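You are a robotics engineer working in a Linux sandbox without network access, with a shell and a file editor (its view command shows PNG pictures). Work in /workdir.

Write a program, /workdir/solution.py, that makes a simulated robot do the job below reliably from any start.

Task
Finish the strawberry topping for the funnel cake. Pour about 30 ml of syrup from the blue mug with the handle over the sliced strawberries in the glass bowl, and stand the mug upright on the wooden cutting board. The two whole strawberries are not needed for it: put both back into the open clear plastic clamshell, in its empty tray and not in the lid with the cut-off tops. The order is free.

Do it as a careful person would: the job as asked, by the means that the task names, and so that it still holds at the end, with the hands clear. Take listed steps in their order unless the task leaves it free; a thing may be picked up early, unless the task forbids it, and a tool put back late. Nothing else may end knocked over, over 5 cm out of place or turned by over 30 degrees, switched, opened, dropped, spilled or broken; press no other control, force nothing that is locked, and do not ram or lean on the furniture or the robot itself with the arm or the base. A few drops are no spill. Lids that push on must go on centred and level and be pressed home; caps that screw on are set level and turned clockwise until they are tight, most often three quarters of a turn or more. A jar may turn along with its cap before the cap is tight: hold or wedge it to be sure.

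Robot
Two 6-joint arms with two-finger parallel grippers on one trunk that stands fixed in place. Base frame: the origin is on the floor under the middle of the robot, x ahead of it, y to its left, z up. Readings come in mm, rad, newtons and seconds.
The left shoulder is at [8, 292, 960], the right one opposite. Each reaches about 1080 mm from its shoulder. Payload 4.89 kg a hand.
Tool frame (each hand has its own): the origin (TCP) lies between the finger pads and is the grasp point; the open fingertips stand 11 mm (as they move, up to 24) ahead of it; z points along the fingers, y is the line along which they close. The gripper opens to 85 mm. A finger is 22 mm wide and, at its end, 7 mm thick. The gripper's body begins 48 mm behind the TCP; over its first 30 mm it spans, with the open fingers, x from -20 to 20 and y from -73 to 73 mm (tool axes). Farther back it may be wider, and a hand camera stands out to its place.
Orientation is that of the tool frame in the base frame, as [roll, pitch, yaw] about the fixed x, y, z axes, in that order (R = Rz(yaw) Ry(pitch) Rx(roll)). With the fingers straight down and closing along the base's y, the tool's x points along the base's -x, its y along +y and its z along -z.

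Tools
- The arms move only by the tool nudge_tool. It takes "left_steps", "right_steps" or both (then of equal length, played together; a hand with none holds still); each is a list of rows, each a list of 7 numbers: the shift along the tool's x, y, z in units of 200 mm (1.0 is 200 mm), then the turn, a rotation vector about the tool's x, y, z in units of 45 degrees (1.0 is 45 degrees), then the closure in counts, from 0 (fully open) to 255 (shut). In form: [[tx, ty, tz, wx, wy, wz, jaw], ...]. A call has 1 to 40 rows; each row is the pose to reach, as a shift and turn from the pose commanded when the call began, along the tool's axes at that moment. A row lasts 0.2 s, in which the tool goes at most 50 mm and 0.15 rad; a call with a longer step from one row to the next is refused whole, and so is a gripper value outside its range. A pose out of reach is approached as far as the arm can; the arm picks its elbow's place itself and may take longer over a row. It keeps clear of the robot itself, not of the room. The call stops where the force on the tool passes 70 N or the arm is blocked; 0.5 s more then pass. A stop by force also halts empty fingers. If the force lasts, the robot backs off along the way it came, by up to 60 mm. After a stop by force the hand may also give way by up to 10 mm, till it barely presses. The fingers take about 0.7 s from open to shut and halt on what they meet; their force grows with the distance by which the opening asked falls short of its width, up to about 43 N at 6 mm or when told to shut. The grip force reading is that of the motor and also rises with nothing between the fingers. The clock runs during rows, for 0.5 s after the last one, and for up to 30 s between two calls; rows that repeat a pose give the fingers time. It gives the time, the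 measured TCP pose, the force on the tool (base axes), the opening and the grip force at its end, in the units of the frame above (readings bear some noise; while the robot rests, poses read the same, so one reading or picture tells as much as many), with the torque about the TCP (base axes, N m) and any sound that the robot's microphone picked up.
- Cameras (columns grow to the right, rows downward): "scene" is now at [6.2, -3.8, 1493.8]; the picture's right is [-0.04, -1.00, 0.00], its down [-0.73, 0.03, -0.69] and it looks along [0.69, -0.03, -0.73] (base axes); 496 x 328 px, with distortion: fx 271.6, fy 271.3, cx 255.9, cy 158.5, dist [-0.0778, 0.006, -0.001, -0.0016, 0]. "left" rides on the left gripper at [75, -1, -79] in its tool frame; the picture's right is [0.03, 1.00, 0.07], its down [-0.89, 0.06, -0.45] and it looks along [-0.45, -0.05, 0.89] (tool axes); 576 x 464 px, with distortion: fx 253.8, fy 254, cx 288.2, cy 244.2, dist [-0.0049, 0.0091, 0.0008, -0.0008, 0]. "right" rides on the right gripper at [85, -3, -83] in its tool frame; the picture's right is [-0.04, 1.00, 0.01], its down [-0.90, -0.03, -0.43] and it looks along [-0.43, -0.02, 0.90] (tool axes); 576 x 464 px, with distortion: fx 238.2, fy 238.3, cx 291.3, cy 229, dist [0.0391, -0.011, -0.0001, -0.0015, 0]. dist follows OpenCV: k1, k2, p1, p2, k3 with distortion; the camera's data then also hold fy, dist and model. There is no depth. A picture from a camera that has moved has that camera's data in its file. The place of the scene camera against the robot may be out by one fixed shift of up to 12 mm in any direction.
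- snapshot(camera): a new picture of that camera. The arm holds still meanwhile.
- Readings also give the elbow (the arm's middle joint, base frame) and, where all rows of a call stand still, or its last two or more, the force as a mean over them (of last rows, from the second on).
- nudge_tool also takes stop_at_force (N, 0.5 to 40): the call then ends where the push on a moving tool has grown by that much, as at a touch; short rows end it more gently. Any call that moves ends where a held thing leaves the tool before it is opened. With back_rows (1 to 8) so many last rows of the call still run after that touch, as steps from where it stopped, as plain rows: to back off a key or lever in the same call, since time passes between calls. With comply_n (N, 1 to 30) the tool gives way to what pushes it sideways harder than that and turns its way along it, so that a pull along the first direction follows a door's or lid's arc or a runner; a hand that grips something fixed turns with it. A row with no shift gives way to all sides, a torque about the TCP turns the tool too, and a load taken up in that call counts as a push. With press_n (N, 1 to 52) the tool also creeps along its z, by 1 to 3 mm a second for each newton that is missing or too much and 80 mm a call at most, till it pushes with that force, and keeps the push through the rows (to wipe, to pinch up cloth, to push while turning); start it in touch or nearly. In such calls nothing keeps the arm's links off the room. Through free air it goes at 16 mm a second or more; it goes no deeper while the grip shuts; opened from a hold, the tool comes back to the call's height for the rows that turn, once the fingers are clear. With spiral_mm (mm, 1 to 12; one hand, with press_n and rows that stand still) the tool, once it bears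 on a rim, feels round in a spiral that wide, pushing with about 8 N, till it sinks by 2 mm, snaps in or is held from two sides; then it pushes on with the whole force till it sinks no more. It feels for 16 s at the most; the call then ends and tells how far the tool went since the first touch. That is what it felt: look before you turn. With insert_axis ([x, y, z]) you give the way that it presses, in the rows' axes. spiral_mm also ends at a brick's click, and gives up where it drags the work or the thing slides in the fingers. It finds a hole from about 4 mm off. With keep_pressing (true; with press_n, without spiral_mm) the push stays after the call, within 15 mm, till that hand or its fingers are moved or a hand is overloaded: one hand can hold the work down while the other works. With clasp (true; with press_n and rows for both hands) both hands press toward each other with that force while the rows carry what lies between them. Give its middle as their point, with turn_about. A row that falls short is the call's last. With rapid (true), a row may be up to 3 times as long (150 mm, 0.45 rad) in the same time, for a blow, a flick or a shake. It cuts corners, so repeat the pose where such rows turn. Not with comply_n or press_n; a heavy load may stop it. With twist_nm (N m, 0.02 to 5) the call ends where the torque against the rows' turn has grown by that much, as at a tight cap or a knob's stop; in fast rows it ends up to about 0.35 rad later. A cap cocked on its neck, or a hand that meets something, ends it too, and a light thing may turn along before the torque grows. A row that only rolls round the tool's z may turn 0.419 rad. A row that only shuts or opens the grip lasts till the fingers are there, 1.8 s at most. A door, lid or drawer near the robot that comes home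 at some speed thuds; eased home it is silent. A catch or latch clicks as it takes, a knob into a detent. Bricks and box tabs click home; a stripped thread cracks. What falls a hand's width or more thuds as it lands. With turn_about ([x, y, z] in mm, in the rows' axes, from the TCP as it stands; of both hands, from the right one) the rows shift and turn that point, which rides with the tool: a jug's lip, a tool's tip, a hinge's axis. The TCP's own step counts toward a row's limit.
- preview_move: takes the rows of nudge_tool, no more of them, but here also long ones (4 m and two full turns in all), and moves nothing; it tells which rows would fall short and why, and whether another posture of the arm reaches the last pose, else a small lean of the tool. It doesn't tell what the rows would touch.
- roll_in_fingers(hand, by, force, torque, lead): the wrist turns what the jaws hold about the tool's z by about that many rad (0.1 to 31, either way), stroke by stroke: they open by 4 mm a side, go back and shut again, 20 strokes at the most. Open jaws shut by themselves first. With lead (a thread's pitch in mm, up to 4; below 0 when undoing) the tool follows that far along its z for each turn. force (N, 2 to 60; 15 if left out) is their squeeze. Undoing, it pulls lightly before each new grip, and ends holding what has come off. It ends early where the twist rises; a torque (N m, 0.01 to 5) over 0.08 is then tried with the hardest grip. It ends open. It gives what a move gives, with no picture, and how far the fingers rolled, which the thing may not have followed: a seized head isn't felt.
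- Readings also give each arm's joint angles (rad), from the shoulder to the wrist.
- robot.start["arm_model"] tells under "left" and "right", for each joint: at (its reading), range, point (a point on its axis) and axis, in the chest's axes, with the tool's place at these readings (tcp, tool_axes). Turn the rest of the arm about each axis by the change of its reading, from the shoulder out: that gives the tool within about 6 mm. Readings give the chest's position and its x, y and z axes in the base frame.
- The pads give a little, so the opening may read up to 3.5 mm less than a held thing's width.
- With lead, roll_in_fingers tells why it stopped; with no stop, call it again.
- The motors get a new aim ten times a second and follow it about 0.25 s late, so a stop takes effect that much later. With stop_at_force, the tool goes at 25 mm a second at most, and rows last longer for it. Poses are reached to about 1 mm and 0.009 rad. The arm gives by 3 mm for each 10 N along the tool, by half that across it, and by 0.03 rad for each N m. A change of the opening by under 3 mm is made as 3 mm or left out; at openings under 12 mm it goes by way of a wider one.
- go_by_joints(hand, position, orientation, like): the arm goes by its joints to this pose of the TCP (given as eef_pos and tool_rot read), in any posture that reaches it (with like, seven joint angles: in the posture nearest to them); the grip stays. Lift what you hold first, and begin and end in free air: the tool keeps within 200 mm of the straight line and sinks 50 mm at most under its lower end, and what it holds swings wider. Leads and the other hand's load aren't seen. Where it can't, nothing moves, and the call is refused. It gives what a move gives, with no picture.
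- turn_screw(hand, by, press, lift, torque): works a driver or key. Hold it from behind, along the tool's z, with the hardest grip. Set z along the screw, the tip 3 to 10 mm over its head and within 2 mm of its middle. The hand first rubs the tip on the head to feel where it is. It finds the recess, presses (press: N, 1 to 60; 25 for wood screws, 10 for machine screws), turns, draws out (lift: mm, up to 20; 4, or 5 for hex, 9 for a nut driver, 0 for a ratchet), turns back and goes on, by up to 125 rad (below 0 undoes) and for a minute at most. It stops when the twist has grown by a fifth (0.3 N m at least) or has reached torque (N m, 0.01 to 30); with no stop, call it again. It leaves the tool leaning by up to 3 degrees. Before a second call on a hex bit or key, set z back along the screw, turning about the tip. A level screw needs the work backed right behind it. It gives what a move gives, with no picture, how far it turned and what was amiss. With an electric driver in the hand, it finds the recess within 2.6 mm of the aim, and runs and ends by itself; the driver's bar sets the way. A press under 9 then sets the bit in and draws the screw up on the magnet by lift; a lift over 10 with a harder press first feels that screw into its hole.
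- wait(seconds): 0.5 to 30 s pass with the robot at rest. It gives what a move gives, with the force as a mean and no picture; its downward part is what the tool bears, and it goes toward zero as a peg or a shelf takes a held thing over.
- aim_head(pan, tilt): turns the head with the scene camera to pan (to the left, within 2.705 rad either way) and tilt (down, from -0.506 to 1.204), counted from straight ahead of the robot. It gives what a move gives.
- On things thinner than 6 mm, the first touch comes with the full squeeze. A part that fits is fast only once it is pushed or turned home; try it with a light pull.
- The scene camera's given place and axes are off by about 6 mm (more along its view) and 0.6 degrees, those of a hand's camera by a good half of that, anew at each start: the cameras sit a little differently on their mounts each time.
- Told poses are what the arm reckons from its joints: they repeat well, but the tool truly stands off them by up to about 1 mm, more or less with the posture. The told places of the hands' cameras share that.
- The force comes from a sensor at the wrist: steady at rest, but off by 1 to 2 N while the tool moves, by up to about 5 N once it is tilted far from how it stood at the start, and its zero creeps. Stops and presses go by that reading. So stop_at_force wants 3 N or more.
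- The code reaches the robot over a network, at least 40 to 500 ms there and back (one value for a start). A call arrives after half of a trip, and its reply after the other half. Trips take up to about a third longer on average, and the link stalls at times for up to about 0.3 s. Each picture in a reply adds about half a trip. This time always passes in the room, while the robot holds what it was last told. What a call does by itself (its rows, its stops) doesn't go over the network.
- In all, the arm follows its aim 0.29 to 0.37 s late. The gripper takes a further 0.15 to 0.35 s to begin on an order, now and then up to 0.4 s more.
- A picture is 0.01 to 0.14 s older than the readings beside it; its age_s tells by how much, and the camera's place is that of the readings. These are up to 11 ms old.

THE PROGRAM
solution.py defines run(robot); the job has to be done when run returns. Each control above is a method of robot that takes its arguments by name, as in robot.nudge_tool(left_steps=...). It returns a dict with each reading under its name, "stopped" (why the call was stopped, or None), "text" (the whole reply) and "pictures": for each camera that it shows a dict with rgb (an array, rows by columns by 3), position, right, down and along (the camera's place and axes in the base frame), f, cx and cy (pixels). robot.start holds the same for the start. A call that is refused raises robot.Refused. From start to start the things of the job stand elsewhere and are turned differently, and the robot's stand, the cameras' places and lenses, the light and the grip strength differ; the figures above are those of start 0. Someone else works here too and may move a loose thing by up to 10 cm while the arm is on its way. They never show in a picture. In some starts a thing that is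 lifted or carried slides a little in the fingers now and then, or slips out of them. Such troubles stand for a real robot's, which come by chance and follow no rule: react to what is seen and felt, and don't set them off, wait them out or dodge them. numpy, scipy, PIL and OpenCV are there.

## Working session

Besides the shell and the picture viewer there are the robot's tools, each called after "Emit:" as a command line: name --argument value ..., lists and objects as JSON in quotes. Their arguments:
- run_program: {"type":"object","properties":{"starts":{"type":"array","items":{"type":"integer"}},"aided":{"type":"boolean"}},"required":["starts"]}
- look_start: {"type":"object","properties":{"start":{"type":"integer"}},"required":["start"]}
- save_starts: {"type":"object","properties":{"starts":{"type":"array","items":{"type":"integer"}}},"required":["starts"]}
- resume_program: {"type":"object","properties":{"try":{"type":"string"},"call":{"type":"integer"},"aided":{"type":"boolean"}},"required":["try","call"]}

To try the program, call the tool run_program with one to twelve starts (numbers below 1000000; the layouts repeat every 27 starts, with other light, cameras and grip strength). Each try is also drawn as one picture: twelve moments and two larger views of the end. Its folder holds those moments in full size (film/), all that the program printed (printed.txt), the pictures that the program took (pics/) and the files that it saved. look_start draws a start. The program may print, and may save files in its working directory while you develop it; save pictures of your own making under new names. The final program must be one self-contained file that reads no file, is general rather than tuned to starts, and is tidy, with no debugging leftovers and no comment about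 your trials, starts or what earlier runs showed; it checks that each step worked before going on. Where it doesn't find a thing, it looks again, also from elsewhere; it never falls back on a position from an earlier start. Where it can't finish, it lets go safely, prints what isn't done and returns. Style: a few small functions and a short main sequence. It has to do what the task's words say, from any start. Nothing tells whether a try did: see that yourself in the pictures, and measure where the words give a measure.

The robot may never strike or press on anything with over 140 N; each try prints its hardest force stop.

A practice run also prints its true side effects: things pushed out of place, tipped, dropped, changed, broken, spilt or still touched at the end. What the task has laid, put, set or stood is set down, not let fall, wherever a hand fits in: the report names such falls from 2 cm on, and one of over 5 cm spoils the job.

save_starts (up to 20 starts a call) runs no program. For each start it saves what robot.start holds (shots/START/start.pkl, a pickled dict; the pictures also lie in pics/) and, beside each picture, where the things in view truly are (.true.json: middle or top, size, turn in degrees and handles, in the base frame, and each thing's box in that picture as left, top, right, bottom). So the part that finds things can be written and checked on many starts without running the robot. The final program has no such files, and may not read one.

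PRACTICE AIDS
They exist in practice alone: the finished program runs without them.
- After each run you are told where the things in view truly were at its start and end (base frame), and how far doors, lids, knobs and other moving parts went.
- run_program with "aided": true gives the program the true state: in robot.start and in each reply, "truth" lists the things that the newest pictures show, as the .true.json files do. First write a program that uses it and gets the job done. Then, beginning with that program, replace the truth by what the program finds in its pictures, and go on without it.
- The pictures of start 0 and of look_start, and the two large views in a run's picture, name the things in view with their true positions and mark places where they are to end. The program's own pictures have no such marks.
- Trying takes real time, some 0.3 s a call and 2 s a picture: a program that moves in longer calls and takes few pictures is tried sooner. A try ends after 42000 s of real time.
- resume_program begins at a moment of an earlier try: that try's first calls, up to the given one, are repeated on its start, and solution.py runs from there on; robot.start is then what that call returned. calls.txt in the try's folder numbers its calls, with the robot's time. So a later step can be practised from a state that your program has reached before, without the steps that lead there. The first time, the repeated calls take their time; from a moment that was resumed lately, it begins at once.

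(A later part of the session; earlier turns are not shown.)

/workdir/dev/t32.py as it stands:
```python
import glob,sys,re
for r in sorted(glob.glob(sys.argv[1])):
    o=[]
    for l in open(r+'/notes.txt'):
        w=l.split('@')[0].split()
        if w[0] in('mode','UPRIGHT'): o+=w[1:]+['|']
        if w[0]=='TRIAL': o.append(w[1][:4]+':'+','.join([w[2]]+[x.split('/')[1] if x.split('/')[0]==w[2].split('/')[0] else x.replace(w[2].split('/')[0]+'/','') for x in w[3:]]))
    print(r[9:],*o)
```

```bash
cd /workdir && python3 dev/t32.py 'runs/023*'
```

```text
start114 18.7 | 2 26.0/1.1 26.0/0.1 ^26.0/0.3 ^26.0/0.2 | 28.6:29.7/0.3,0.4 28.3:29.1/0.6,1.0,^0.7 28.6:29.1/0.8,0.7 28.3:29.1/1.2,1.5 29.0:29.1/1.0,0.4,^0.9 28.6:29.7/0.5,0.8 28.3:29.1/1.2,0.8 28.6:29.7/0.6,0.7 28.3:29.1/1.8,1.1 28.6:29.7/0.1,0.1 29.0:29.7/0.3,0.1,^0.4 28.6:29.1/0.6,1.2 28.3:29.1/1.7,1.3 28.3:30.8/0.0L,27.7/0.1,^28.0/0.1 28.3:28.8/0.1,0.2 28.3:28.8/0.1,0.1 28.6:28.8/0.0,0.0 28.6:28.8/0.1,0.1,^30.5/2.1 29.0:34.4/0.1,0.0,^30.8/1.4 28.6:28.3/0.0,0.0,^0.1 29.0:28.3/0.0,0.1,^28.8/0.5 28.3:28.8/0.1,0.1 28.6:28.8/0.1,0.2 28.3:28.0/0.0,0.1 29.0:28.8/0.0,0.0 29.0:28.8/0.1,0.0 28.6:28.8/0.0,0.1,^29.7/1.8 28.3:28.0/0.1,0.2,^0.1 29.0:28.8/0.0,0.1,^0.1
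start122 28.3 | 4 26.0/1.2 26.0/1.1 ^26.0/1.5 ^26.0/1.6 | 28.3:29.3/0.9,0.8,^0.7 28.6:29.3/0.9,1.0,^1.3 29.0:29.3/0.2,0.5 28.3:28.8/1.1,1.7 28.3:29.3/0.9,0.7 28.6:29.3/0.4,0.9 28.6:29.3/0.8,0.6,^0.6 29.0:29.3/0.1,0.7 28.6:28.8/0.9,1.2 28.3:27.9/4.0,3.6 28.3:28.8/1.2,1.0 28.3:27.9/3.7,3.7 28.3:28.8/1.2,1.2 29.0:29.3/1.0,0.6 29.0:29.3/1.0,0.9 28.3:28.8/1.2,1.6 29.0:29.7/0.5,0.4 28.6:29.3/0.8,1.1,^1.3 28.6:29.3/0.8,0.4 29.0:29.3/0.6,0.7,^0.6 28.3:28.8/0.9,1.4 29.0:29.7/0.6,0.1 28.3:27.9/3.6,3.7 28.6:28.8/1.2,1.2 28.3:29.3/1.0,0.7 28.3:28.8/1.6,0.9 28.6:28.8/0.9,1.3 28.3:29.3/0.7,0.7 29.0:29.3/0.2,0.4,^0.5 29.0:29.3/0.9,0.6 29.0:29.3/0.5,0.3 28.6:28.8/0.9,1.4 29.0:29.3/0.9,0.8 28.6:29.3/0.2,0.9,^0.7
start123 22.1 | -2 26.5/0.1 26.5/0.6 ^26.5/0.2 ^26.5/0.2 | 28.3:28.8/1.5,0.7,^1.5 28.3:29.3/0.8,1.0 28.3:28.8/1.4,1.8 29.0:29.5/0.0,0.4 29.0:29.3/0.9,1.1 28.6:29.3/1.3,0.6 28.3:28.8/0.9,1.3 28.3:29.3/0.6,0.7 28.3:28.8/2.2,0.9 28.3:29.3/1.3,1.0 28.6:29.3/1.1,0.8 28.6:29.5/0.4,0.2 28.3:29.3/0.9,1.2,^1.3 28.6:29.3/0.6,1.0,^1.1 29.0:29.3/0.3,0.8 29.0:29.5/0.3,0.9 28.3:29.3/1.4,1.2 28.6:29.3/0.8,0.8 29.0:29.3/0.6,29.5/0.8 28.3:29.3/1.4,0.7 28.6:29.3/0.5,0.8 28.6:29.3/0.6,0.7,^0.6 28.6:28.8/1.2,1.3 29.0:29.3/0.7,0.8 28.6:29.3/0.4,0.3 28.6:28.8/1.3,1.2 29.0:29.3/1.3,1.1,^0.6 28.3:28.8/1.8,0.9 28.3:28.4/4.0,3.8 28.6:29.3/0.8,0.7 28.3:28.8/1.7,2.3 28.6:29.3/0.9,0.7 28.3:28.8/1.9,1.3,^2.0 28.6:29.3/1.5,0.9
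start124 31.3 | 2 25.5/3.9 25.5/4.4 ^25.5/4.3 ^25.5/4.3 | 28.3:27.5/4.4,4.1,^4.3 28.3:28.7/0.7,1.7 28.3:29.3/0.5,0.7 28.6:29.3/1.0,0.6 29.0:29.3/0.8,0.6 29.0:29.6/0.3,0.5 28.3:28.1/4.4,4.2 28.3:29.3/1.0,1.4,^1.0 28.6:29.3/1.0,0.8 28.6:29.3/0.1,0.4 29.0:29.6/0.7,0.3 28.3:28.7/1.2,1.4 28.6:29.3/1.2,1.3,^0.7 28.3:28.7/1.5,1.3,^1.8 28.3:29.3/1.5,1.6 28.6:29.3/1.3,1.0 28.3:28.7/1.6,1.8 28.3:28.1/4.3,4.1 29.0:29.6/0.2,0.1 28.6:29.3/0.9,1.4 28.3:29.3/0.9,1.0 28.6:29.3/0.0,1.3 29.0:29.6/0.6,0.2 28.3:29.3/0.9,1.2,^1.6 28.6:29.3/1.2,1.1 29.0:29.3/0.9,0.1 28.3:28.7/1.2,1.0 28.3:29.3/1.1,1.3 29.0:29.3/0.5,0.5,^0.4 28.6:29.3/0.6,0.5 28.6:28.7/1.7,1.8 28.3:28.1/4.4,3.8 28.3:29.3/0.9,1.6 29.0:29.3/0.3,1.3,^0.6 29.0:29.3/0.6,0.3 28.3:28.7/2.1,1.6,^1.6 28.6:29.3/1.4,0.6,^0.4
start54 36.3 | 4 26.4/2.0 26.4/1.4 ^26.4/1.6 ^26.4/1.4 | 28.3:28.5/1.9,1.7 29.0:29.7/0.7,0.4 28.3:29.1/0.9,1.2 29.0:29.1/0.6,0.7,^0.7 29.0:29.1/0.4,0.5,^0.4 28.6:29.1/0.6,0.6 28.6:28.8/0.9,1.4 28.3:29.1/1.1,1.1 28.6:29.1/0.3,1.6,^0.9 28.3:28.8/1.7,2.5 28.3:29.1/1.0,1.3 28.6:29.1/1.0,1.1 28.6:29.1/0.4,0.5 28.6:29.1/0.4,0.6 28.3:28.8/1.3,0.8,^1.7 28.3:29.1/0.8,1.4 29.0:29.1/0.7,0.6,^0.9 28.3:28.8/1.2,1.8,^1.9 29.0:29.7/0.0,0.3 28.3:29.1/1.6,1.3 29.0:29.1/0.5,0.9,^0.7 28.6:29.1/0.2,0.1 28.3:28.8/1.6,2.2 28.3:29.1/1.2,1.0 28.6:29.1/1.3,0.9 28.6:29.1/1.1,0.4 28.6:29.7/0.7,0.8,^0.6 28.3:28.8/1.5,1.0,^0.9 28.6:29.1/0.8,1.0 28.3:28.8/2.4,1.9 28.3:28.8/0.9,1.4 28.6:29.1/1.0,0.9 29.0:29.1/1.0,1.2 29.0:29.1/0.1,0.9,^0.8 29.0:29.1/0.1,0.2,^0.7 29.0:29.7/0.3,0.5
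start61 23.6 | 4 26.5/1.1 26.5/1.5 ^26.5/2.2 ^26.5/1.6 | 28.6:29.7/0.3,0.3 28.6:29.2/1.0,1.7,^1.1 28.3:28.9/0.0L,0.0 28.3:28.9/0.2,0.0 28.6:28.9/0.0,0.0 29.0:28.9/0.1,0.1 28.3:28.9/0.0,0.0 28.3:28.9/0.1,0.1,^0.2 28.3:28.9/0.1,0.0,^0.2 28.3:28.9/0.1,0.0 28.3:28.9/0.1,0.1 28.6:28.9/0.0,0.2,^29.2/1.7 29.0:28.9/0.1,0.1 29.0:28.9/0.1,0.0 28.6:28.9/0.0,0.1 28.3:28.9/0.1,0.0 28.6:28.9/0.0,0.1 28.3:28.9/0.0,0.0 28.3:28.9/0.1,0.0,^0.1 29.0:28.9/0.0,0.0 28.3:28.9/0.1,0.1 28.3:28.9/0.0,0.1 28.3:28.9/0.1,0.0 28.3:28.9/0.1,0.0,^0.0 29.0:28.9/0.0,0.1,^29.2/1.4 28.3:28.4/0.0,0.0
start64 17.7 | 4 26.4/1.4 26.4/1.5 ^26.4/1.2 ^26.4/1.3 | 29.0:29.1/1.2,0.4 28.3:29.1/1.5,1.0 28.6:29.1/0.6,0.6 28.6:29.6/0.8,0.2 28.6:29.1/0.5,0.8 28.6:29.1/0.6,0.7,^0.1 28.6:29.1/1.4,1.2 28.6:29.1/0.5,0.6,^1.1 28.6:29.6/0.1,0.3,^0.5 28.6:29.1/0.9,1.1,^1.4 29.0:29.1/0.5,0.6 28.6:29.1/0.8,1.1 28.3:31.6/0.0L,28.8/0.0,^28.8/0.0 28.3:28.8/0.0,0.0,^30.0/2.3 28.6:28.8/0.1,0.0 28.6:28.8/0.0,0.1 29.0:28.4/0.0,0.0,^29.6/2.6 28.6:28.8/0.1,0.1 28.3:28.1/0.2,0.1 29.0:28.8/0.1,0.1 28.3:28.1/0.0,0.0 28.3:28.1/0.0,0.1 28.6:28.8/0.0,0.0 28.6:28.8/0.1,0.0 28.3:28.1/0.0,0.0 28.6:28.8/0.1,0.1 29.0:28.8/0.0,0.0 28.6:28.8/0.0,0.1 28.3:28.1/0.0,0.1 28.6:28.8/0.1,0.0 28.3:28.1/0.0,0.1 28.6:28.8/0.1,0.0,^0.2 29.0:28.8/0.0,0.1 29.0:28.8/0.0,0.0 28.3:28.1/0.1,0.1,^28.8/2.0
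start65 35.4 | 4 26.4/1.3 26.4/1.3 ^26.4/0.8 ^26.4/1.1 | 29.0:29.6/0.5,0.1 28.6:29.1/1.1,1.6,^1.1 28.6:29.1/1.0,1.0 28.3:28.8/1.7,1.9 28.3:29.1/1.2,1.8 28.3:28.5/4.3,3.6 28.3:29.1/1.2,1.3,^1.5 28.6:29.1/0.9,1.1 28.6:29.1/1.5,0.8,^0.5 28.3:28.8/1.5,1.5,^1.2 28.6:29.1/1.3,1.0,^1.3 28.6:29.1/0.9,0.8 28.3:28.8/2.0,1.7 28.3:29.1/1.0,0.7 28.6:29.1/0.6,1.0 28.6:29.1/0.7,1.2 28.6:29.6/0.0,1.1 28.3:29.1/1.1,1.8 28.3:28.0/4.2,28.5/4.1 28.6:29.1/1.3,1.8 29.0:29.1/0.6,1.2 28.6:29.1/0.5,0.4 29.0:29.6/0.4,0.8 28.3:29.1/1.8,1.4 28.3:28.0/4.9,5.2,^4.7 28.3:29.1/1.9,1.6 28.6:29.1/1.3,0.9 28.6:29.1/0.4,0.3 28.3:28.8/1.4,1.4 28.6:29.1/0.7,1.6 28.3:28.0/4.9,4.7 28.6:29.1/1.8,1.5,^0.9 28.3:29.1/0.5,0.7 28.3:28.8/2.6,2.0 29.0:29.6/0.2,0.4,^0.1 28.6:29.1/1.4,1.7,^1.3 28.3:29.1/1.7,0.9
start66 35.4 | -2 25.9/1.0 25.9/1.4 ^25.9/0.8 ^25.9/1.1 | 28.3:29.2/0.8,1.4 29.0:29.2/0.7,1.0,^0.5 28.3:29.2/2.3,2.0 28.6:29.2/1.7,1.0,^0.8 28.6:29.2/0.6,0.6 28.3:28.8/1.8,1.9,^1.6 28.3:29.2/1.5,1.6 29.0:29.2/1.2,0.7 28.3:28.8/2.1,1.6 29.0:29.5/0.2,0.6 29.0:29.5/0.5,0.5 28.3:28.1/4.7,5.5 28.6:29.2/1.4,1.3 28.3:28.4/4.5,4.7 29.0:29.5/0.4,0.8,^0.4 28.3:29.2/1.5,1.0 28.6:29.2/1.0,1.2 29.0:29.2/0.7,0.6 28.6:29.5/0.6,0.7,^0.9 28.3:29.2/1.8,2.2,^1.4 28.6:29.2/1.0,1.5 28.6:28.4/4.6,3.9 28.3:29.2/1.9,1.4 28.3:29.2/0.9,0.8,^1.2 28.3:28.8/1.5,1.5 28.6:29.2/1.6,0.8 28.3:28.1/4.4,4.9 28.6:29.2/1.3,1.7 29.0:29.2/0.3,0.9
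start67 29.9 | 2 26.4/0.7 26.4/0.8 ^26.4/1.4 ^26.4/1.6 | 28.6:29.2/0.3,0.4 28.3:28.8/1.3,1.5,^1.2 28.3:29.2/1.4,0.7 28.3:28.8/1.3,1.9 28.3:29.2/0.5,1.2 29.0:29.2/0.9,1.0 28.3:28.8/2.1,2.1,^1.1 29.0:29.6/0.8,0.1 28.3:29.2/0.9,0.9,^1.0 28.3:29.2/1.0,0.5 29.0:29.2/1.3,0.8 29.0:29.6/0.2,0.4 28.3:29.2/1.0,1.5 28.6:29.2/0.9,1.2 28.3:28.8/1.6,1.5 28.3:29.2/0.8,0.9,^1.7 28.3:28.0/4.0,4.1 28.6:29.2/1.1,1.0 29.0:29.2/1.3,0.5,^1.3 28.3:28.8/1.3,1.7 28.3:29.2/1.1,1.0 28.6:29.2/0.9,0.4,^0.7 29.0:29.2/0.6,0.2 28.3:28.8/0.8,1.2 28.6:29.2/1.2,1.0 28.6:29.2/0.3,0.8 28.6:29.2/0.2,0.5 28.3:28.8/0.9,1.6,^1.7 28.3:28.0/4.6,4.7 28.6:29.2/1.6,1.1,^28.8/1.1 28.6:29.2/1.5,0.8 29.0:29.2/0.5,1.1 28.3:28.8/1.2,1.2 29.0:29.6/0.7,0.1,^0.6 28.6:29.2/1.2,0.8 28.3:28.8/1.8,1.7 29.0:29.6/0.3,0.0,^0.1 28.3:29.2/1.2,1.3,^1.6
start68 13.9 | 4 26.2/0.5 26.2/0.6 ^26.2/0.4 ^26.2/0.4 | 28.6:29.0/0.5,0.7,^0.2 28.6:28.7/1.4,0.7 28.6:29.0/0.1,0.5 28.3:28.7/1.1,1.6 28.3:30.8/0.0L,28.0/0.1 28.6:28.7/0.0,0.1 28.6:28.7/0.2,0.0 28.3:28.0/0.0,0.0,^29.0/2.5 29.0:32.9/0.3,0.7 28.3:31.8/1.5,1.1 28.6:32.5/1.1,1.2 28.6:28.3/0.2,0.0 28.3:28.3/0.1,0.1 29.0:29.7/0.1,0.0 28.6:28.3/0.1,0.1 29.0:29.7/0.0,0.1 28.3:28.3/0.0,0.0 28.6:28.3/0.1,0.1,^0.3 28.3:28.3/0.1,0.1 28.3:28.3/0.0,0.1 28.3:28.3/0.0,0.0 28.6:28.3/0.0,0.2 28.3:28.3/0.1,0.1,^29.0/0.9 28.3:28.3/0.1,0.0,^28.7/1.6 28.3:28.3/0.1,0.1 28.6:28.3/0.1,0.0,^29.0/1.0 28.6:28.7/0.2,0.1 28.3:28.7/0.1,0.1 28.6:28.7/0.1,0.1,^29.0/1.4
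start82 35.1 | 4 26.3/2.1 26.3/1.7 ^26.3/1.9 ^26.3/1.8 | 29.0:29.1/1.3,1.0 28.3:28.8/1.4,1.4 28.3:28.8/1.5,1.2 28.6:29.1/0.9,1.0 28.6:29.1/0.8,0.8 28.3:28.8/1.7,1.6 29.0:29.7/0.7,0.6 28.3:29.1/1.3,1.0 28.6:29.1/0.8,0.9 28.6:29.1/0.6,0.0 28.3:28.8/1.6,1.1,^1.5 28.6:29.1/1.0,1.0 28.3:29.1/0.5,0.7 28.6:29.1/0.4,0.8 28.3:28.8/2.1,1.3,^1.6 28.3:29.1/0.9,1.0 28.6:29.1/0.7,1.0,^0.3 28.6:29.1/0.7,0.9 28.6:29.1/0.4,0.6 28.6:28.8/1.6,1.7 28.3:29.1/0.5,1.0 28.6:29.1/0.9,1.1 28.3:28.8/1.3,1.9,^1.6 28.3:29.1/1.2,1.1 29.0:29.1/0.8,1.6,^1.2 28.3:28.8/1.7,1.8 28.6:28.8/1.0,1.1 28.6:29.1/0.6,1.5 28.6:29.1/0.1,0.8,^0.6 28.3:28.8/1.6,1.3,^1.7 28.6:29.1/1.0,1.5,^1.7
```

```bash
cd /workdir && ls src dev && cat src/a_head.py src/d_arm.py
```

```text
dev:
base.py
berries_only.py
build.py
bw.py
e1.py
e2.py
e3.py
e4.py
e5.py
e6.py
ed.py
g0.py
ik.py
inhand.py
lib.py
lk.py
m.png
m2.png
mont.py
show.py
src_v1
src_v2
src_v3
t1.py
t10.py
t11.py
t12.py
t13.py
t14.py
t15.py
t16.py
t17.py
t18.py
t19.py
t2.py
t20.py
t21.py
t22.py
t23.py
t24.py
t25.py
t26.py
t27.py
t28.py
t29.py
t3.py
t30.py
t31.py
t32.py
t4.py
t5.py
t6.py
t7.py
t8.py
t9.py
t_mug.py
tab.py
truth.py
wrap.py
x1.py
x2.py

src:
a_head.py
b_mug.py
c_things.py
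d_arm.py
e_pour.py
f_pack.py
"""Strawberry topping: pack the berries, pour syrup into the bowl, stand the mug on the board.

The left hand packs the strawberries; the right hand pours, and gauges the amount from the
syrup's level in its camera. Lengths are in mm and angles in rad, in the base frame.
"""
from types import SimpleNamespace

import cv2
import numpy as np
from scipy import ndimage
from scipy.optimize import least_squares
from scipy.spatial.transform import Rotation

POUR_ML = 30.0
ENOUGH_ML = 25.0                      # with less than this in the bowl, more is added
GAUGE_ML = 2.5                        # how far a reading of the syrup's level may be out
BERRIES = 2

# Sizes of the things.
COUNTER = 900.0                       # a kitchen counter's usual height; the true one is felt
MUG_HEIGHT = 95.0
MUG_RADIUS = 39.0
MUG_GLAZE = 38.4                      # radius at which the pale rim meets the blue outside
MUG_BORE = 35.1                       # inner radius
MUG_DEPTH = 91.0
BOARD_HEIGHT = 18.0
BOWL_HEIGHT = 50.0
BOWL_RADIUS = 63.0
TRAY_RIM = np.array([59.5, 91.5])     # half of its width and length
TRAY_FLOOR = np.array([47.5, 80.0])
TRAY_RIBS = (-50, -25, 0, 25, 50)
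TRAY_DEPTH = 33.0
LID_OFFSET = 125.0                    # from the middle of the tray to that of the open lid

# How the hands hold them.
LEAN = np.radians(35)                 # of the fingers, at which the camera looks straight down
SLANT = np.radians(55)                # of the hand against its arm, for looking and pouring
STRAIGHT = 0.08                       # the least slant that the wrist allows
FINGERTIPS = 11.0                     # ahead of the TCP, when open
MUG_GRIP = 24.0                       # TCP below the rim
BERRY_GRIP = 29.0                     # TCP above the counter
BERRY_OPENING = 52                    # of the fingers as they sink round a strawberry
STROKE = 3                            # the smallest move that the fingers make
TOUCH = 0.45                          # N; the least grip force that tells of a thing in the fingers
LIP_BACK = 15.0                       # lip before the middle of the bowl
CLEARANCE = 14.0                      # mug above the rim of the bowl
POUR_STEP = 0.003                     # tilt in each row while the syrup runs

LOOKOUTS = [(x, y) for x in (500, 800) for y in (-380, -130, 130, 380)]
UP = np.array([0.0, 0.0, 1.0])


class Trouble(Exception):
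    """A step did not work out."""


# ---------------------------------------------------------------- geometry

def heading(angle):
    return np.stack([np.cos(angle), np.sin(angle), np.zeros_like(angle)], -1)


def azimuth(v):
    return np.arctan2(v[1], v[0])


def wrap(angle):
    return (angle + np.pi) % (2 * np.pi) - np.pi


def turn(rotvec):
    return Rotation.from_rotvec(rotvec).as_matrix()


def at_height(p, z):
    return np.array([p[0], p[1], z], float)


def apart(a, b):
    """Distance in the horizontal plane."""
    return np.linalg.norm(np.asarray(a)[..., :2] - np.asarray(b)[..., :2], axis=-1)


def circle(n):
    return heading(np.arange(n) * 2 * np.pi / n)


def grid(centre, half, step):
    """Points of a horizontal square, indexed by x and y."""
    s = np.arange(-half, half + step / 2, step)
    return centre + np.stack(np.meshgrid(s, s, [0.0], indexing="ij"), -1)[:, :, 0]


def tool_axes(toward, lean=LEAN):
    """Fingers down, then leaning toward an azimuth, with the camera on top."""
    return turn(UP * toward) @ turn([0, -lean, 0]) @ np.diag([1.0, -1, -1])


# ---------------------------------------------------------------- pictures

class View:
    """A colour-balanced picture with its camera's geometry."""

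    def __init__(self, picture, gains=1.0):
        self.rgb = np.ascontiguousarray(picture["rgb"] * gains, np.float32)
        self.eye = np.array(picture["position"], float)
        self.axes = np.array([picture[k] for k in ("right", "down", "along")], float)
        self.matrix = np.array([[picture["f"], 0, picture["cx"]],
                                [0, picture.get("fy", picture["f"]), picture["cy"]], [0, 0, 1]])
        self.dist = np.array(picture.get("dist", np.zeros(5)), float)

    def pixels(self, points):
        q = (points - self.eye) @ self.axes.T
        depth = np.maximum(q[..., 2], 1e-3)
        x, y = q[..., 0] / depth, q[..., 1] / depth
        k1, k2, p1, p2, k3 = self.dist
        r2 = np.minimum(x * x + y * y, 4.0)
        radial = 1 + r2 * (k1 + r2 * (k2 + r2 * k3))
        bent = np.stack([x * radial + 2 * p1 * x * y + p2 * (r2 + 2 * x * x),
                         y * radial + 2 * p2 * x * y + p1 * (r2 + 2 * y * y)], -1)
        uv = bent * np.diag(self.matrix)[:2] + self.matrix[:2, 2]
        return np.where((r2 < 4.0)[..., None], uv, -1000.0)

    def rays(self, uv):
        flat = cv2.undistortPoints(np.array(uv, float).reshape(-1, 1, 2), self.matrix, self.dist)
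        rays = np.c_[flat[:, 0], np.ones(len(flat))] @ self.axes
        return rays.reshape(np.shape(uv)[:-1] + (3,))

    def meet(self, rays, point, normal=UP):
        """Where rays meet the plane through a point."""
        return self.eye + rays * ((point - self.eye) @ normal / (rays @ normal))[..., None]

    def sample(self, image, points):
        """Values of a one-channel image at points of the room; nan outside the picture."""
        uv = self.pixels(points)
        return ndimage.map_coordinates(np.asarray(image, np.float32), [uv[..., 1], uv[..., 0]],
                                       order=1, cval=np.nan)

    def without(self, point, radius):
        """The view with a thing in the hand blanked out."""
        sight = (point - self.eye) / np.linalg.norm(point - self.eye)
        ring = self.pixels(point + radius * np.cross(sight, circle(24) @ self.axes))
        cv2.fillConvexPoly(self.rgb, ring.astype(np.int32), (0, 0, 0))
        return self


def colour_gains(picture):
    """Gains that make the stone counter grey."""
    view = View(picture)
    stone = grid(np.array([650.0, 0.0, COUNTER]), 250, 10) * [1, 2.4, 1]
    rgb = np.stack([view.sample(view.rgb[..., k], stone).ravel() for k in range(3)], -1)
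    rgb = rgb[rgb[:, 1] > np.nanmedian(rgb[:, 1]) * 0.8] + 1
    return np.median(rgb.mean(1, keepdims=True) / rgb, axis=0)


# ---------------------------------------------------------------- the arms

class Arm:
    """One arm, moved through poses (position, axes) in the base frame."""

    def __init__(self, robot, side):
        self.robot, self.side, self.jaw = robot, side, 0
        self.inward = 1 if side == "right" else -1
        self.base = np.array(robot.start["arm_model"][side]["point"][0], float)
        self.read(robot.start)
        picture = robot.start["pictures"][side]
        self.gains = colour_gains(picture)
        self.camera = (picture["position"] - self.p) @ self.R
        self.camera_error = np.zeros(3)
        self.rest = None              # the pose at which the thing in the hand can be left

    def read(self, reply):
        self.p = np.array(reply[self.side + "_eef_pos"], float)
        self.R = Rotation.from_euler("xyz", reply[self.side + "_tool_rot"]).as_matrix()
        self.gap = reply[self.side + "_finger_gap"]
        self.squeeze = reply[self.side + "_gripper_force"]

    def toward(self, p, slant=0.0):
        """The azimuth from the arm's base to a point, turned inward by a slant."""
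        return azimuth(p - self.base) + self.inward * slant

    def holds(self):
        return self.rest is not None and self.squeeze > TOUCH and self.gap > 15

    def steps(self, poses):
        rows = [[*(p - self.p) @ self.R / 200, *Rotation.from_matrix(self.R.T @ R).as_rotvec() * 4 / np.pi]
                for p, R in poses]
        return {self.side + "_steps": [[*map(float, row), self.jaw] for row in rows]}

    def line(self, p, R=None, step=40.0):
        """Poses along a straight line; the hand turns the way round that its wrist allows."""
        R = self.R if R is None else R
        first, last = (wrap(azimuth(axes[:, 1]) + np.pi / 2 - 2 * self.inward) for axes in (self.R, R))
        swing = UP * (last - first)
        tip = Rotation.from_matrix((turn(swing) @ self.R).T @ R).as_rotvec()
        count = 1 + int(max(np.linalg.norm(p - self.p) / step, (abs(swing[2]) + np.linalg.norm(tip)) / 0.12))
        return [(self.p + k * (p - self.p), turn(k * swing) @ self.R @ turn(k * tip))
                for k in np.arange(1, count + 1) / count]

    def play(self, poses, **options):
        """Moves through the poses; returns why the arm was stopped, if it was."""
        for k in range(0, len(poses), 40):
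            reply = self.robot.nudge_tool(**self.steps(poses[k:k + 40]), **options)
            self.read(reply)
            note(self.side, 'at', self.p, 'err', self.p - poses[k:k + 40][-1][0], self.gap, self.squeeze, reply[self.side + '_joint angles'], reply[self.side + '_force'], reply['stopped'])  # DBG
            if reply["stopped"]:
                if "left the tool" in reply["stopped"]:
                    self.rest = None
                return reply["stopped"]
        return None

    def follow(self, poses):
        stopped = self.play(poses)
        if stopped or np.linalg.norm(self.p - poses[-1][0]) > 10:
            raise Trouble(stopped or "a place is out of reach")

    def go(self, p, R=None, step=40.0):
        self.follow(self.line(p, R, step))

    def lower(self, z, force=4.0, step=2.0):
        """Sinks to a height, or till the hand touches something; tells whether it did."""
        return self.play(self.line(at_height(self.p, z), step=step), stop_at_force=force) is not None

    def reaches(self, p, R):
        poses = self.line(p, R)[::-3][::-1]
        return "fall short" not in self.robot.preview_move(**self.steps(poses))["text"]

    def open_to(self, *gaps):
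        """Moves the fingers to each opening in turn."""
        jaws = [int(np.clip(round(3 * (85 - gap)), 0, 255)) for gap in gaps]
        self.jaw = jaws[-1]
        rows = [[0.0] * 6 + [jaw] for jaw in jaws + jaws[-1:]]
        self.read(self.robot.nudge_tool(**{self.side + "_steps": rows}))
        note(self.side, 'jaw', np.array(gaps), self.gap, self.squeeze)  # DBG

    def look(self):
        view = View(self.robot.snapshot(camera=self.side)["pictures"][self.side], self.gains)
        view.eye -= self.R @ self.camera_error
        return view

    def can_look_from(self, eye, R):
        return eye[0] > 320 and abs(eye[1] - self.base[1]) < 600 and self.reaches(eye - R @ self.camera, R)

    def look_from(self, eye, R):
        self.go(eye - R @ self.camera, R)
        return self.look()

    def survey(self, counter, first):
        """Views from high above the counter, beginning nearest to a point."""
        for x, y in sorted(LOOKOUTS, key=lambda place: apart(place, first)):
            eye = np.array([x, y, counter + 420])
            R = tool_axes(self.toward(eye, SLANT))
            if self.can_look_from(eye, R):
                yield self.look_from(eye, R)

    def set_down(self, opening):
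        """Lowers the thing in the hand onto its resting place, lets go and rises."""
        p, R = self.rest
        self.go(at_height(p, max(self.p[2], p[2] + 15)), R, step=20)
        self.lower(p[2] + 10, step=5)
        self.lower(p[2] - 10, step=1.5)
        self.open_to(opening)
        self.rest = None
        self.go(self.p + 70 * UP, step=12)

    def park(self):
        self.play(self.line(np.array([400, -600 * self.inward, COUNTER + 350]), tool_axes(1.8 * self.inward, 0)))
```

```bash
cd /workdir && cat src/f_pack.py
```

```text
# ---------------------------------------------------------------- packing the strawberries

def look_past_berry(arm):
    view = arm.look()
    return view.without(arm.p + 12 * arm.R[:, 2], 30) if arm.rest else view


def see_tray(arm, near, counter):
    """The clamshell near a point, with the strawberries that lie in its tray."""
    for back, height, slant in ((130, 250, STRAIGHT), (100, 290, 0.5), (170, 220, 0.3)):
        R = tool_axes(arm.toward(near, slant))
        distance = min(apart(near, arm.base) - back, 970)
        eye = at_height(arm.base + distance * heading(arm.toward(near)), counter + height)
        arm.go(eye - R @ arm.camera, R)
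        view = look_past_berry(arm)
        for tops in sorted(heaps(view, counter + 20), key=lambda heap: apart(heap, near))[:1]:
            tray = find_tray(view, tops, counter)
            if tray:
                tray.berries = [patch for patch in fruit(view, counter + 18)
                                if within(patch.middle, tray.middle, tray.axes, TRAY_RIM)]
                tray.count = sum(1 + (patch.width * patch.length > 1900) for patch in tray.berries)
                note('tray', tray.middle, np.degrees(azimuth(tray.axes[:, 0])), [(b.middle, b.area, b.width, b.length) for b in tray.berries])  # DBG
                return tray
    return None


def find_clamshell(arm, job):
    tray = job.tray and see_tray(arm, (job.tray.middle + job.tray.lid) / 2, job.counter)
    if tray:
        return tray
    for view in arm.survey(job.counter, (800, 380)):
        for heap in heaps(view, job.counter + 20):
            note('heap', heap)  # DBG
            if apart(heap, job.bowl) > 150 and abs(heap[1] - arm.base[1]) < 550:
                tray = see_tray(arm, heap, job.counter)
                if tray:
                    return tray
    raise Trouble("the clamshell is not in sight")


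def loose_berries(view, job, near):
    """The strawberries clear of clamshell, bowl and mug, the nearest to a point first."""
    loose = [berry for berry in berries(view, job.counter)
             if apart(berry.middle, job.bowl) > 160 and apart(berry.middle, job.mug.top) > 125
             and not any(within(berry.middle, half, job.tray.axes, TRAY_RIM) for half in (job.tray.middle, job.tray.lid))]
    return sorted(loose, key=lambda berry: apart(berry.middle, near))


def find_berry(arm, job):
    """A strawberry outside the clamshell, and a view from straight above it."""
    for survey in arm.survey(job.counter, (500, 130)):
        for seen in loose_berries(survey, job, survey.eye):
            note('seen berry', seen.middle, seen.area, seen.width, seen.length)  # DBG
            eye, R = at_height(seen.middle, job.counter + 230), tool_axes(arm.toward(seen.middle, SLANT))
            if arm.can_look_from(eye, R):
                view = arm.look_from(eye, R)
                for berry in loose_berries(view, job, eye)[:1]:
                    if apart(berry.middle, eye) < 40:
                        return berry, view
    raise Trouble("no further strawberry is in sight")


def berry_grips(arm, job, berry, view):
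    """Tool axes for taking a strawberry: across its length if the fingers have room, else along it."""
    red, _, wood = colours(view)
    around = grid(berry.middle, 90, 3.0)
    rims = [half + np.pad(outline(TRAY_RIM), ((0, 0), (0, 1))) @ job.tray.axes.T
            for half in (job.tray.middle, job.tray.lid)]
    taken = (view.sample(red | wood, around) > 0.5) & (apart(around, berry.middle) > 28)
    others = np.vstack([around[taken], *rims, *job.obstacles])

    def cost(slant):
        toward = arm.toward(berry.middle, slant)
        room = np.max(np.abs((others - berry.middle) @ turn(UP * toward))[:, :2] - [11, 37], axis=1).min()
        askew = min(abs(np.sin(toward - berry.along)), abs(np.cos(toward - berry.along)) + 0.5)
        return 2 * abs(slant - SLANT) + 60 * askew - 10 * min(room, 5)

    best = min(STRAIGHT + np.arange(0.0, np.pi, 0.05), key=cost)
    note('berry', berry.middle, berry.width, berry.length, np.degrees(berry.along), 'slant', best, cost(best))  # DBG
    return [tool_axes(arm.toward(berry.middle, slant), lean) for slant, lean in ((best, 0.3), (best, 0), (STRAIGHT, 0.5))]


def grip_gently(arm, width):
    """Closes stroke by stroke; from a mere touch, only by one more millimetre, lest it dents the fruit."""
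    gaps = np.arange(BERRY_OPENING, 21, -STROKE)
    arm.open_to(BERRY_OPENING, *gaps[gaps > width + 6])
    for gap in gaps[gaps <= width + 6]:
        arm.open_to(gap)
        if TOUCH < arm.squeeze < 2 * TOUCH:
            arm.open_to(gap - 1 + 2 * STROKE, gap - 1 + STROKE, gap - 1)
        if arm.squeeze > TOUCH:
            return
    raise Trouble("the fingers missed the strawberry")


def pick_berry(arm, job):
    berry, view = find_berry(arm, job)
    above = at_height(berry.middle, job.counter + 85)
    R = next((R for R in berry_grips(arm, job, berry, view) if arm.reaches(above + 30 * UP, R)), None)
    if R is None:
        raise Trouble("a strawberry is out of reach")
    above -= at_height(12 * R[:, 2], 0)
    arm.go(above + 30 * UP, R)
    arm.open_to(BERRY_OPENING)
    arm.go(above, R, step=10)
    below = [seen for seen in berries(arm.look(), job.counter) if apart(seen.middle, berry.middle) < 13]
    if not below:
        raise Trouble("the strawberry is not where it was")
    arm.lower(job.counter + BERRY_GRIP, step=3)
    if arm.p[2] > job.counter + BERRY_GRIP + 5:
        job.obstacles += [berry.middle + side * R[:, 1] for side in (-30, 30)]
        raise Trouble("a finger met something beside the strawberry")
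    grip_gently(arm, np.ptp(below[0].points @ R[:, 1]))
    arm.rest = arm.p, arm.R
    arm.go(arm.p + 12 * UP, step=4)
    if not arm.holds():
        raise Trouble("the strawberry slipped out")
    arm.go(above + 30 * UP, R, step=15)


def rim_lift(tray, p, R):
    """How much higher than at this pose the half-open hand clears the tray's rim."""
    corners = np.array([[11, 31, 23], [12, 38, -14], [20, 55, -30], [20, 68, -48], [20, 68, -78], [38, 40, -90]])
    edge = np.concatenate([np.linspace(a, b, 8) for a, b in zip(corners, corners[1:])])
    hand = p + np.concatenate([edge * [x, y, 1] for x in (-1, 1) for y in (-1, 1)]) @ R.T
    outside = hand[~within(hand, tray.middle, tray.axes, TRAY_FLOOR)]
    return np.max(tray.middle[2] + TRAY_DEPTH + 6 - outside[:, 2], initial=0.0)


def way_out(p, R):
    """The two points by which the hand leaves the tray."""
    return p + 25 * UP, p + 25 * UP - 60 * R[:, 2]


def berry_place(arm, tray):
    """The pose for laying a strawberry in the tray, with the hand as steep as its reach allows."""
    spots = [tray.middle + tray.axes @ [x, y, 0] for x in (-12, 0, 12) for y in range(-45, 46, 15)]
    far_end = max((tray.middle + tray.axes[:, 1] * y for y in (-30, 30)), key=lambda end: apart(end, arm.base))
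    leans = list(np.radians([10, 20, 30, 35, 40, 45, 50, 55, 60]))
    options = []
    for spot in sorted(spots, key=lambda spot: apart(spot, arm.base)):
        while leans:
            R = tool_axes(arm.toward(spot, STRAIGHT), leans[0])
            p = at_height(spot - 12 * R[:, 2], spot[2] + BERRY_GRIP + 3)
            if all(arm.reaches(q + 5 * heading(arm.toward(spot)), R) for q in way_out(p, R)):
                lift = rim_lift(tray, p, R)
                crowding = sum(max(0, 65 - apart(spot, berry.middle)) for berry in tray.berries)
                wish = apart(spot, tray.middle if tray.berries else far_end)
                options.append((2 * lift + crowding + 0.3 * wish, p + lift * UP, R))
                note('option', (spot - tray.middle) @ tray.axes, np.degrees(leans[0]), lift, options[-1][0])  # DBG
                break
            leans.pop(0)
    if not options:
        raise Trouble("the tray is out of reach")
    return min(options, key=lambda option: option[0])[1:]


def lay_berry(arm, tray):
    p, R = berry_place(arm, tray)
    above, outside = way_out(p, R)
    arm.go(outside, R, step=25)
    if not arm.holds():
        raise Trouble("the strawberry slipped out")
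    tops = heaps(look_past_berry(arm), tray.middle[2] + 20)
    if any(within(heap, tray.middle, tray.axes, TRAY_RIM + 20) for heap in tops):
        raise Trouble("the clamshell has been moved")
    arm.go(above, R, step=12)
    arm.lower(p[2], force=3.5, step=1.5)
    arm.open_to(arm.gap + 16)
    arm.rest = None
    arm.go(above, R, step=8)
    arm.go(outside, R, step=15)
    arm.open_to(85)


def pack_berries(arm, job):
    """put both whole strawberries into the clamshell's tray"""
    job.tray = find_clamshell(arm, job)
    while min(job.taken, job.tray.count) < BERRIES:
        before = min(job.tray.count, BERRIES - 1)
        pick_berry(arm, job)
        job.taken += 1
        job.tray = find_clamshell(arm, job)
        lay_berry(arm, job.tray)
        job.tray = find_clamshell(arm, job)
        if job.tray.count <= before:
            raise Trouble("a strawberry did not stay in the tray")
    print("Both strawberries lie in the tray.")


# ---------------------------------------------------------------- the job

def let_go(arm):
    """Sets down what the hand still holds, opens it and lifts it clear."""
    arm.read(arm.robot.wait(seconds=0.5))
    try:
        if arm.holds():
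            arm.set_down(arm.gap + 16)
    except (Trouble, arm.robot.Refused):
        arm.lower(arm.p[2] - 150)
    arm.rest = None
    arm.open_to(arm.gap + 14)
    arm.play(arm.line(at_height(arm.p, max(arm.p[2], COUNTER + 180)), step=15))
    arm.open_to(85)


def attempt(step, arm, job, tries=5):
    """Repeats a step till it has worked, takes the arm out of the way and tells whether it has."""
    done = False
    while tries and not done:
        tries -= 1
        try:
            step(arm, job)
            done = True
        except (Trouble, arm.robot.Refused) as trouble:
            print("Trouble:", trouble)
            note('TROUBLE', trouble)  # DBG
            let_go(arm)
    arm.park()
    return done


def run(robot):
    left, right = Arm(robot, "left"), Arm(robot, "right")
    job = SimpleNamespace(counter=COUNTER, board=None, bowl=None, mug=None, spot=None, tray=None,
                          full=None, syrup=None, portions=0, taken=0, obstacles=[])
    steps = [(pack_berries, left), (serve_syrup, right)]
    left.park()
    if attempt(look_around, right, job):
        for _ in range(2):
            steps = [(step, arm) for step, arm in steps if not attempt(step, arm, job)]
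    for step, _ in steps:
        print("Not done:", step.__doc__)
```

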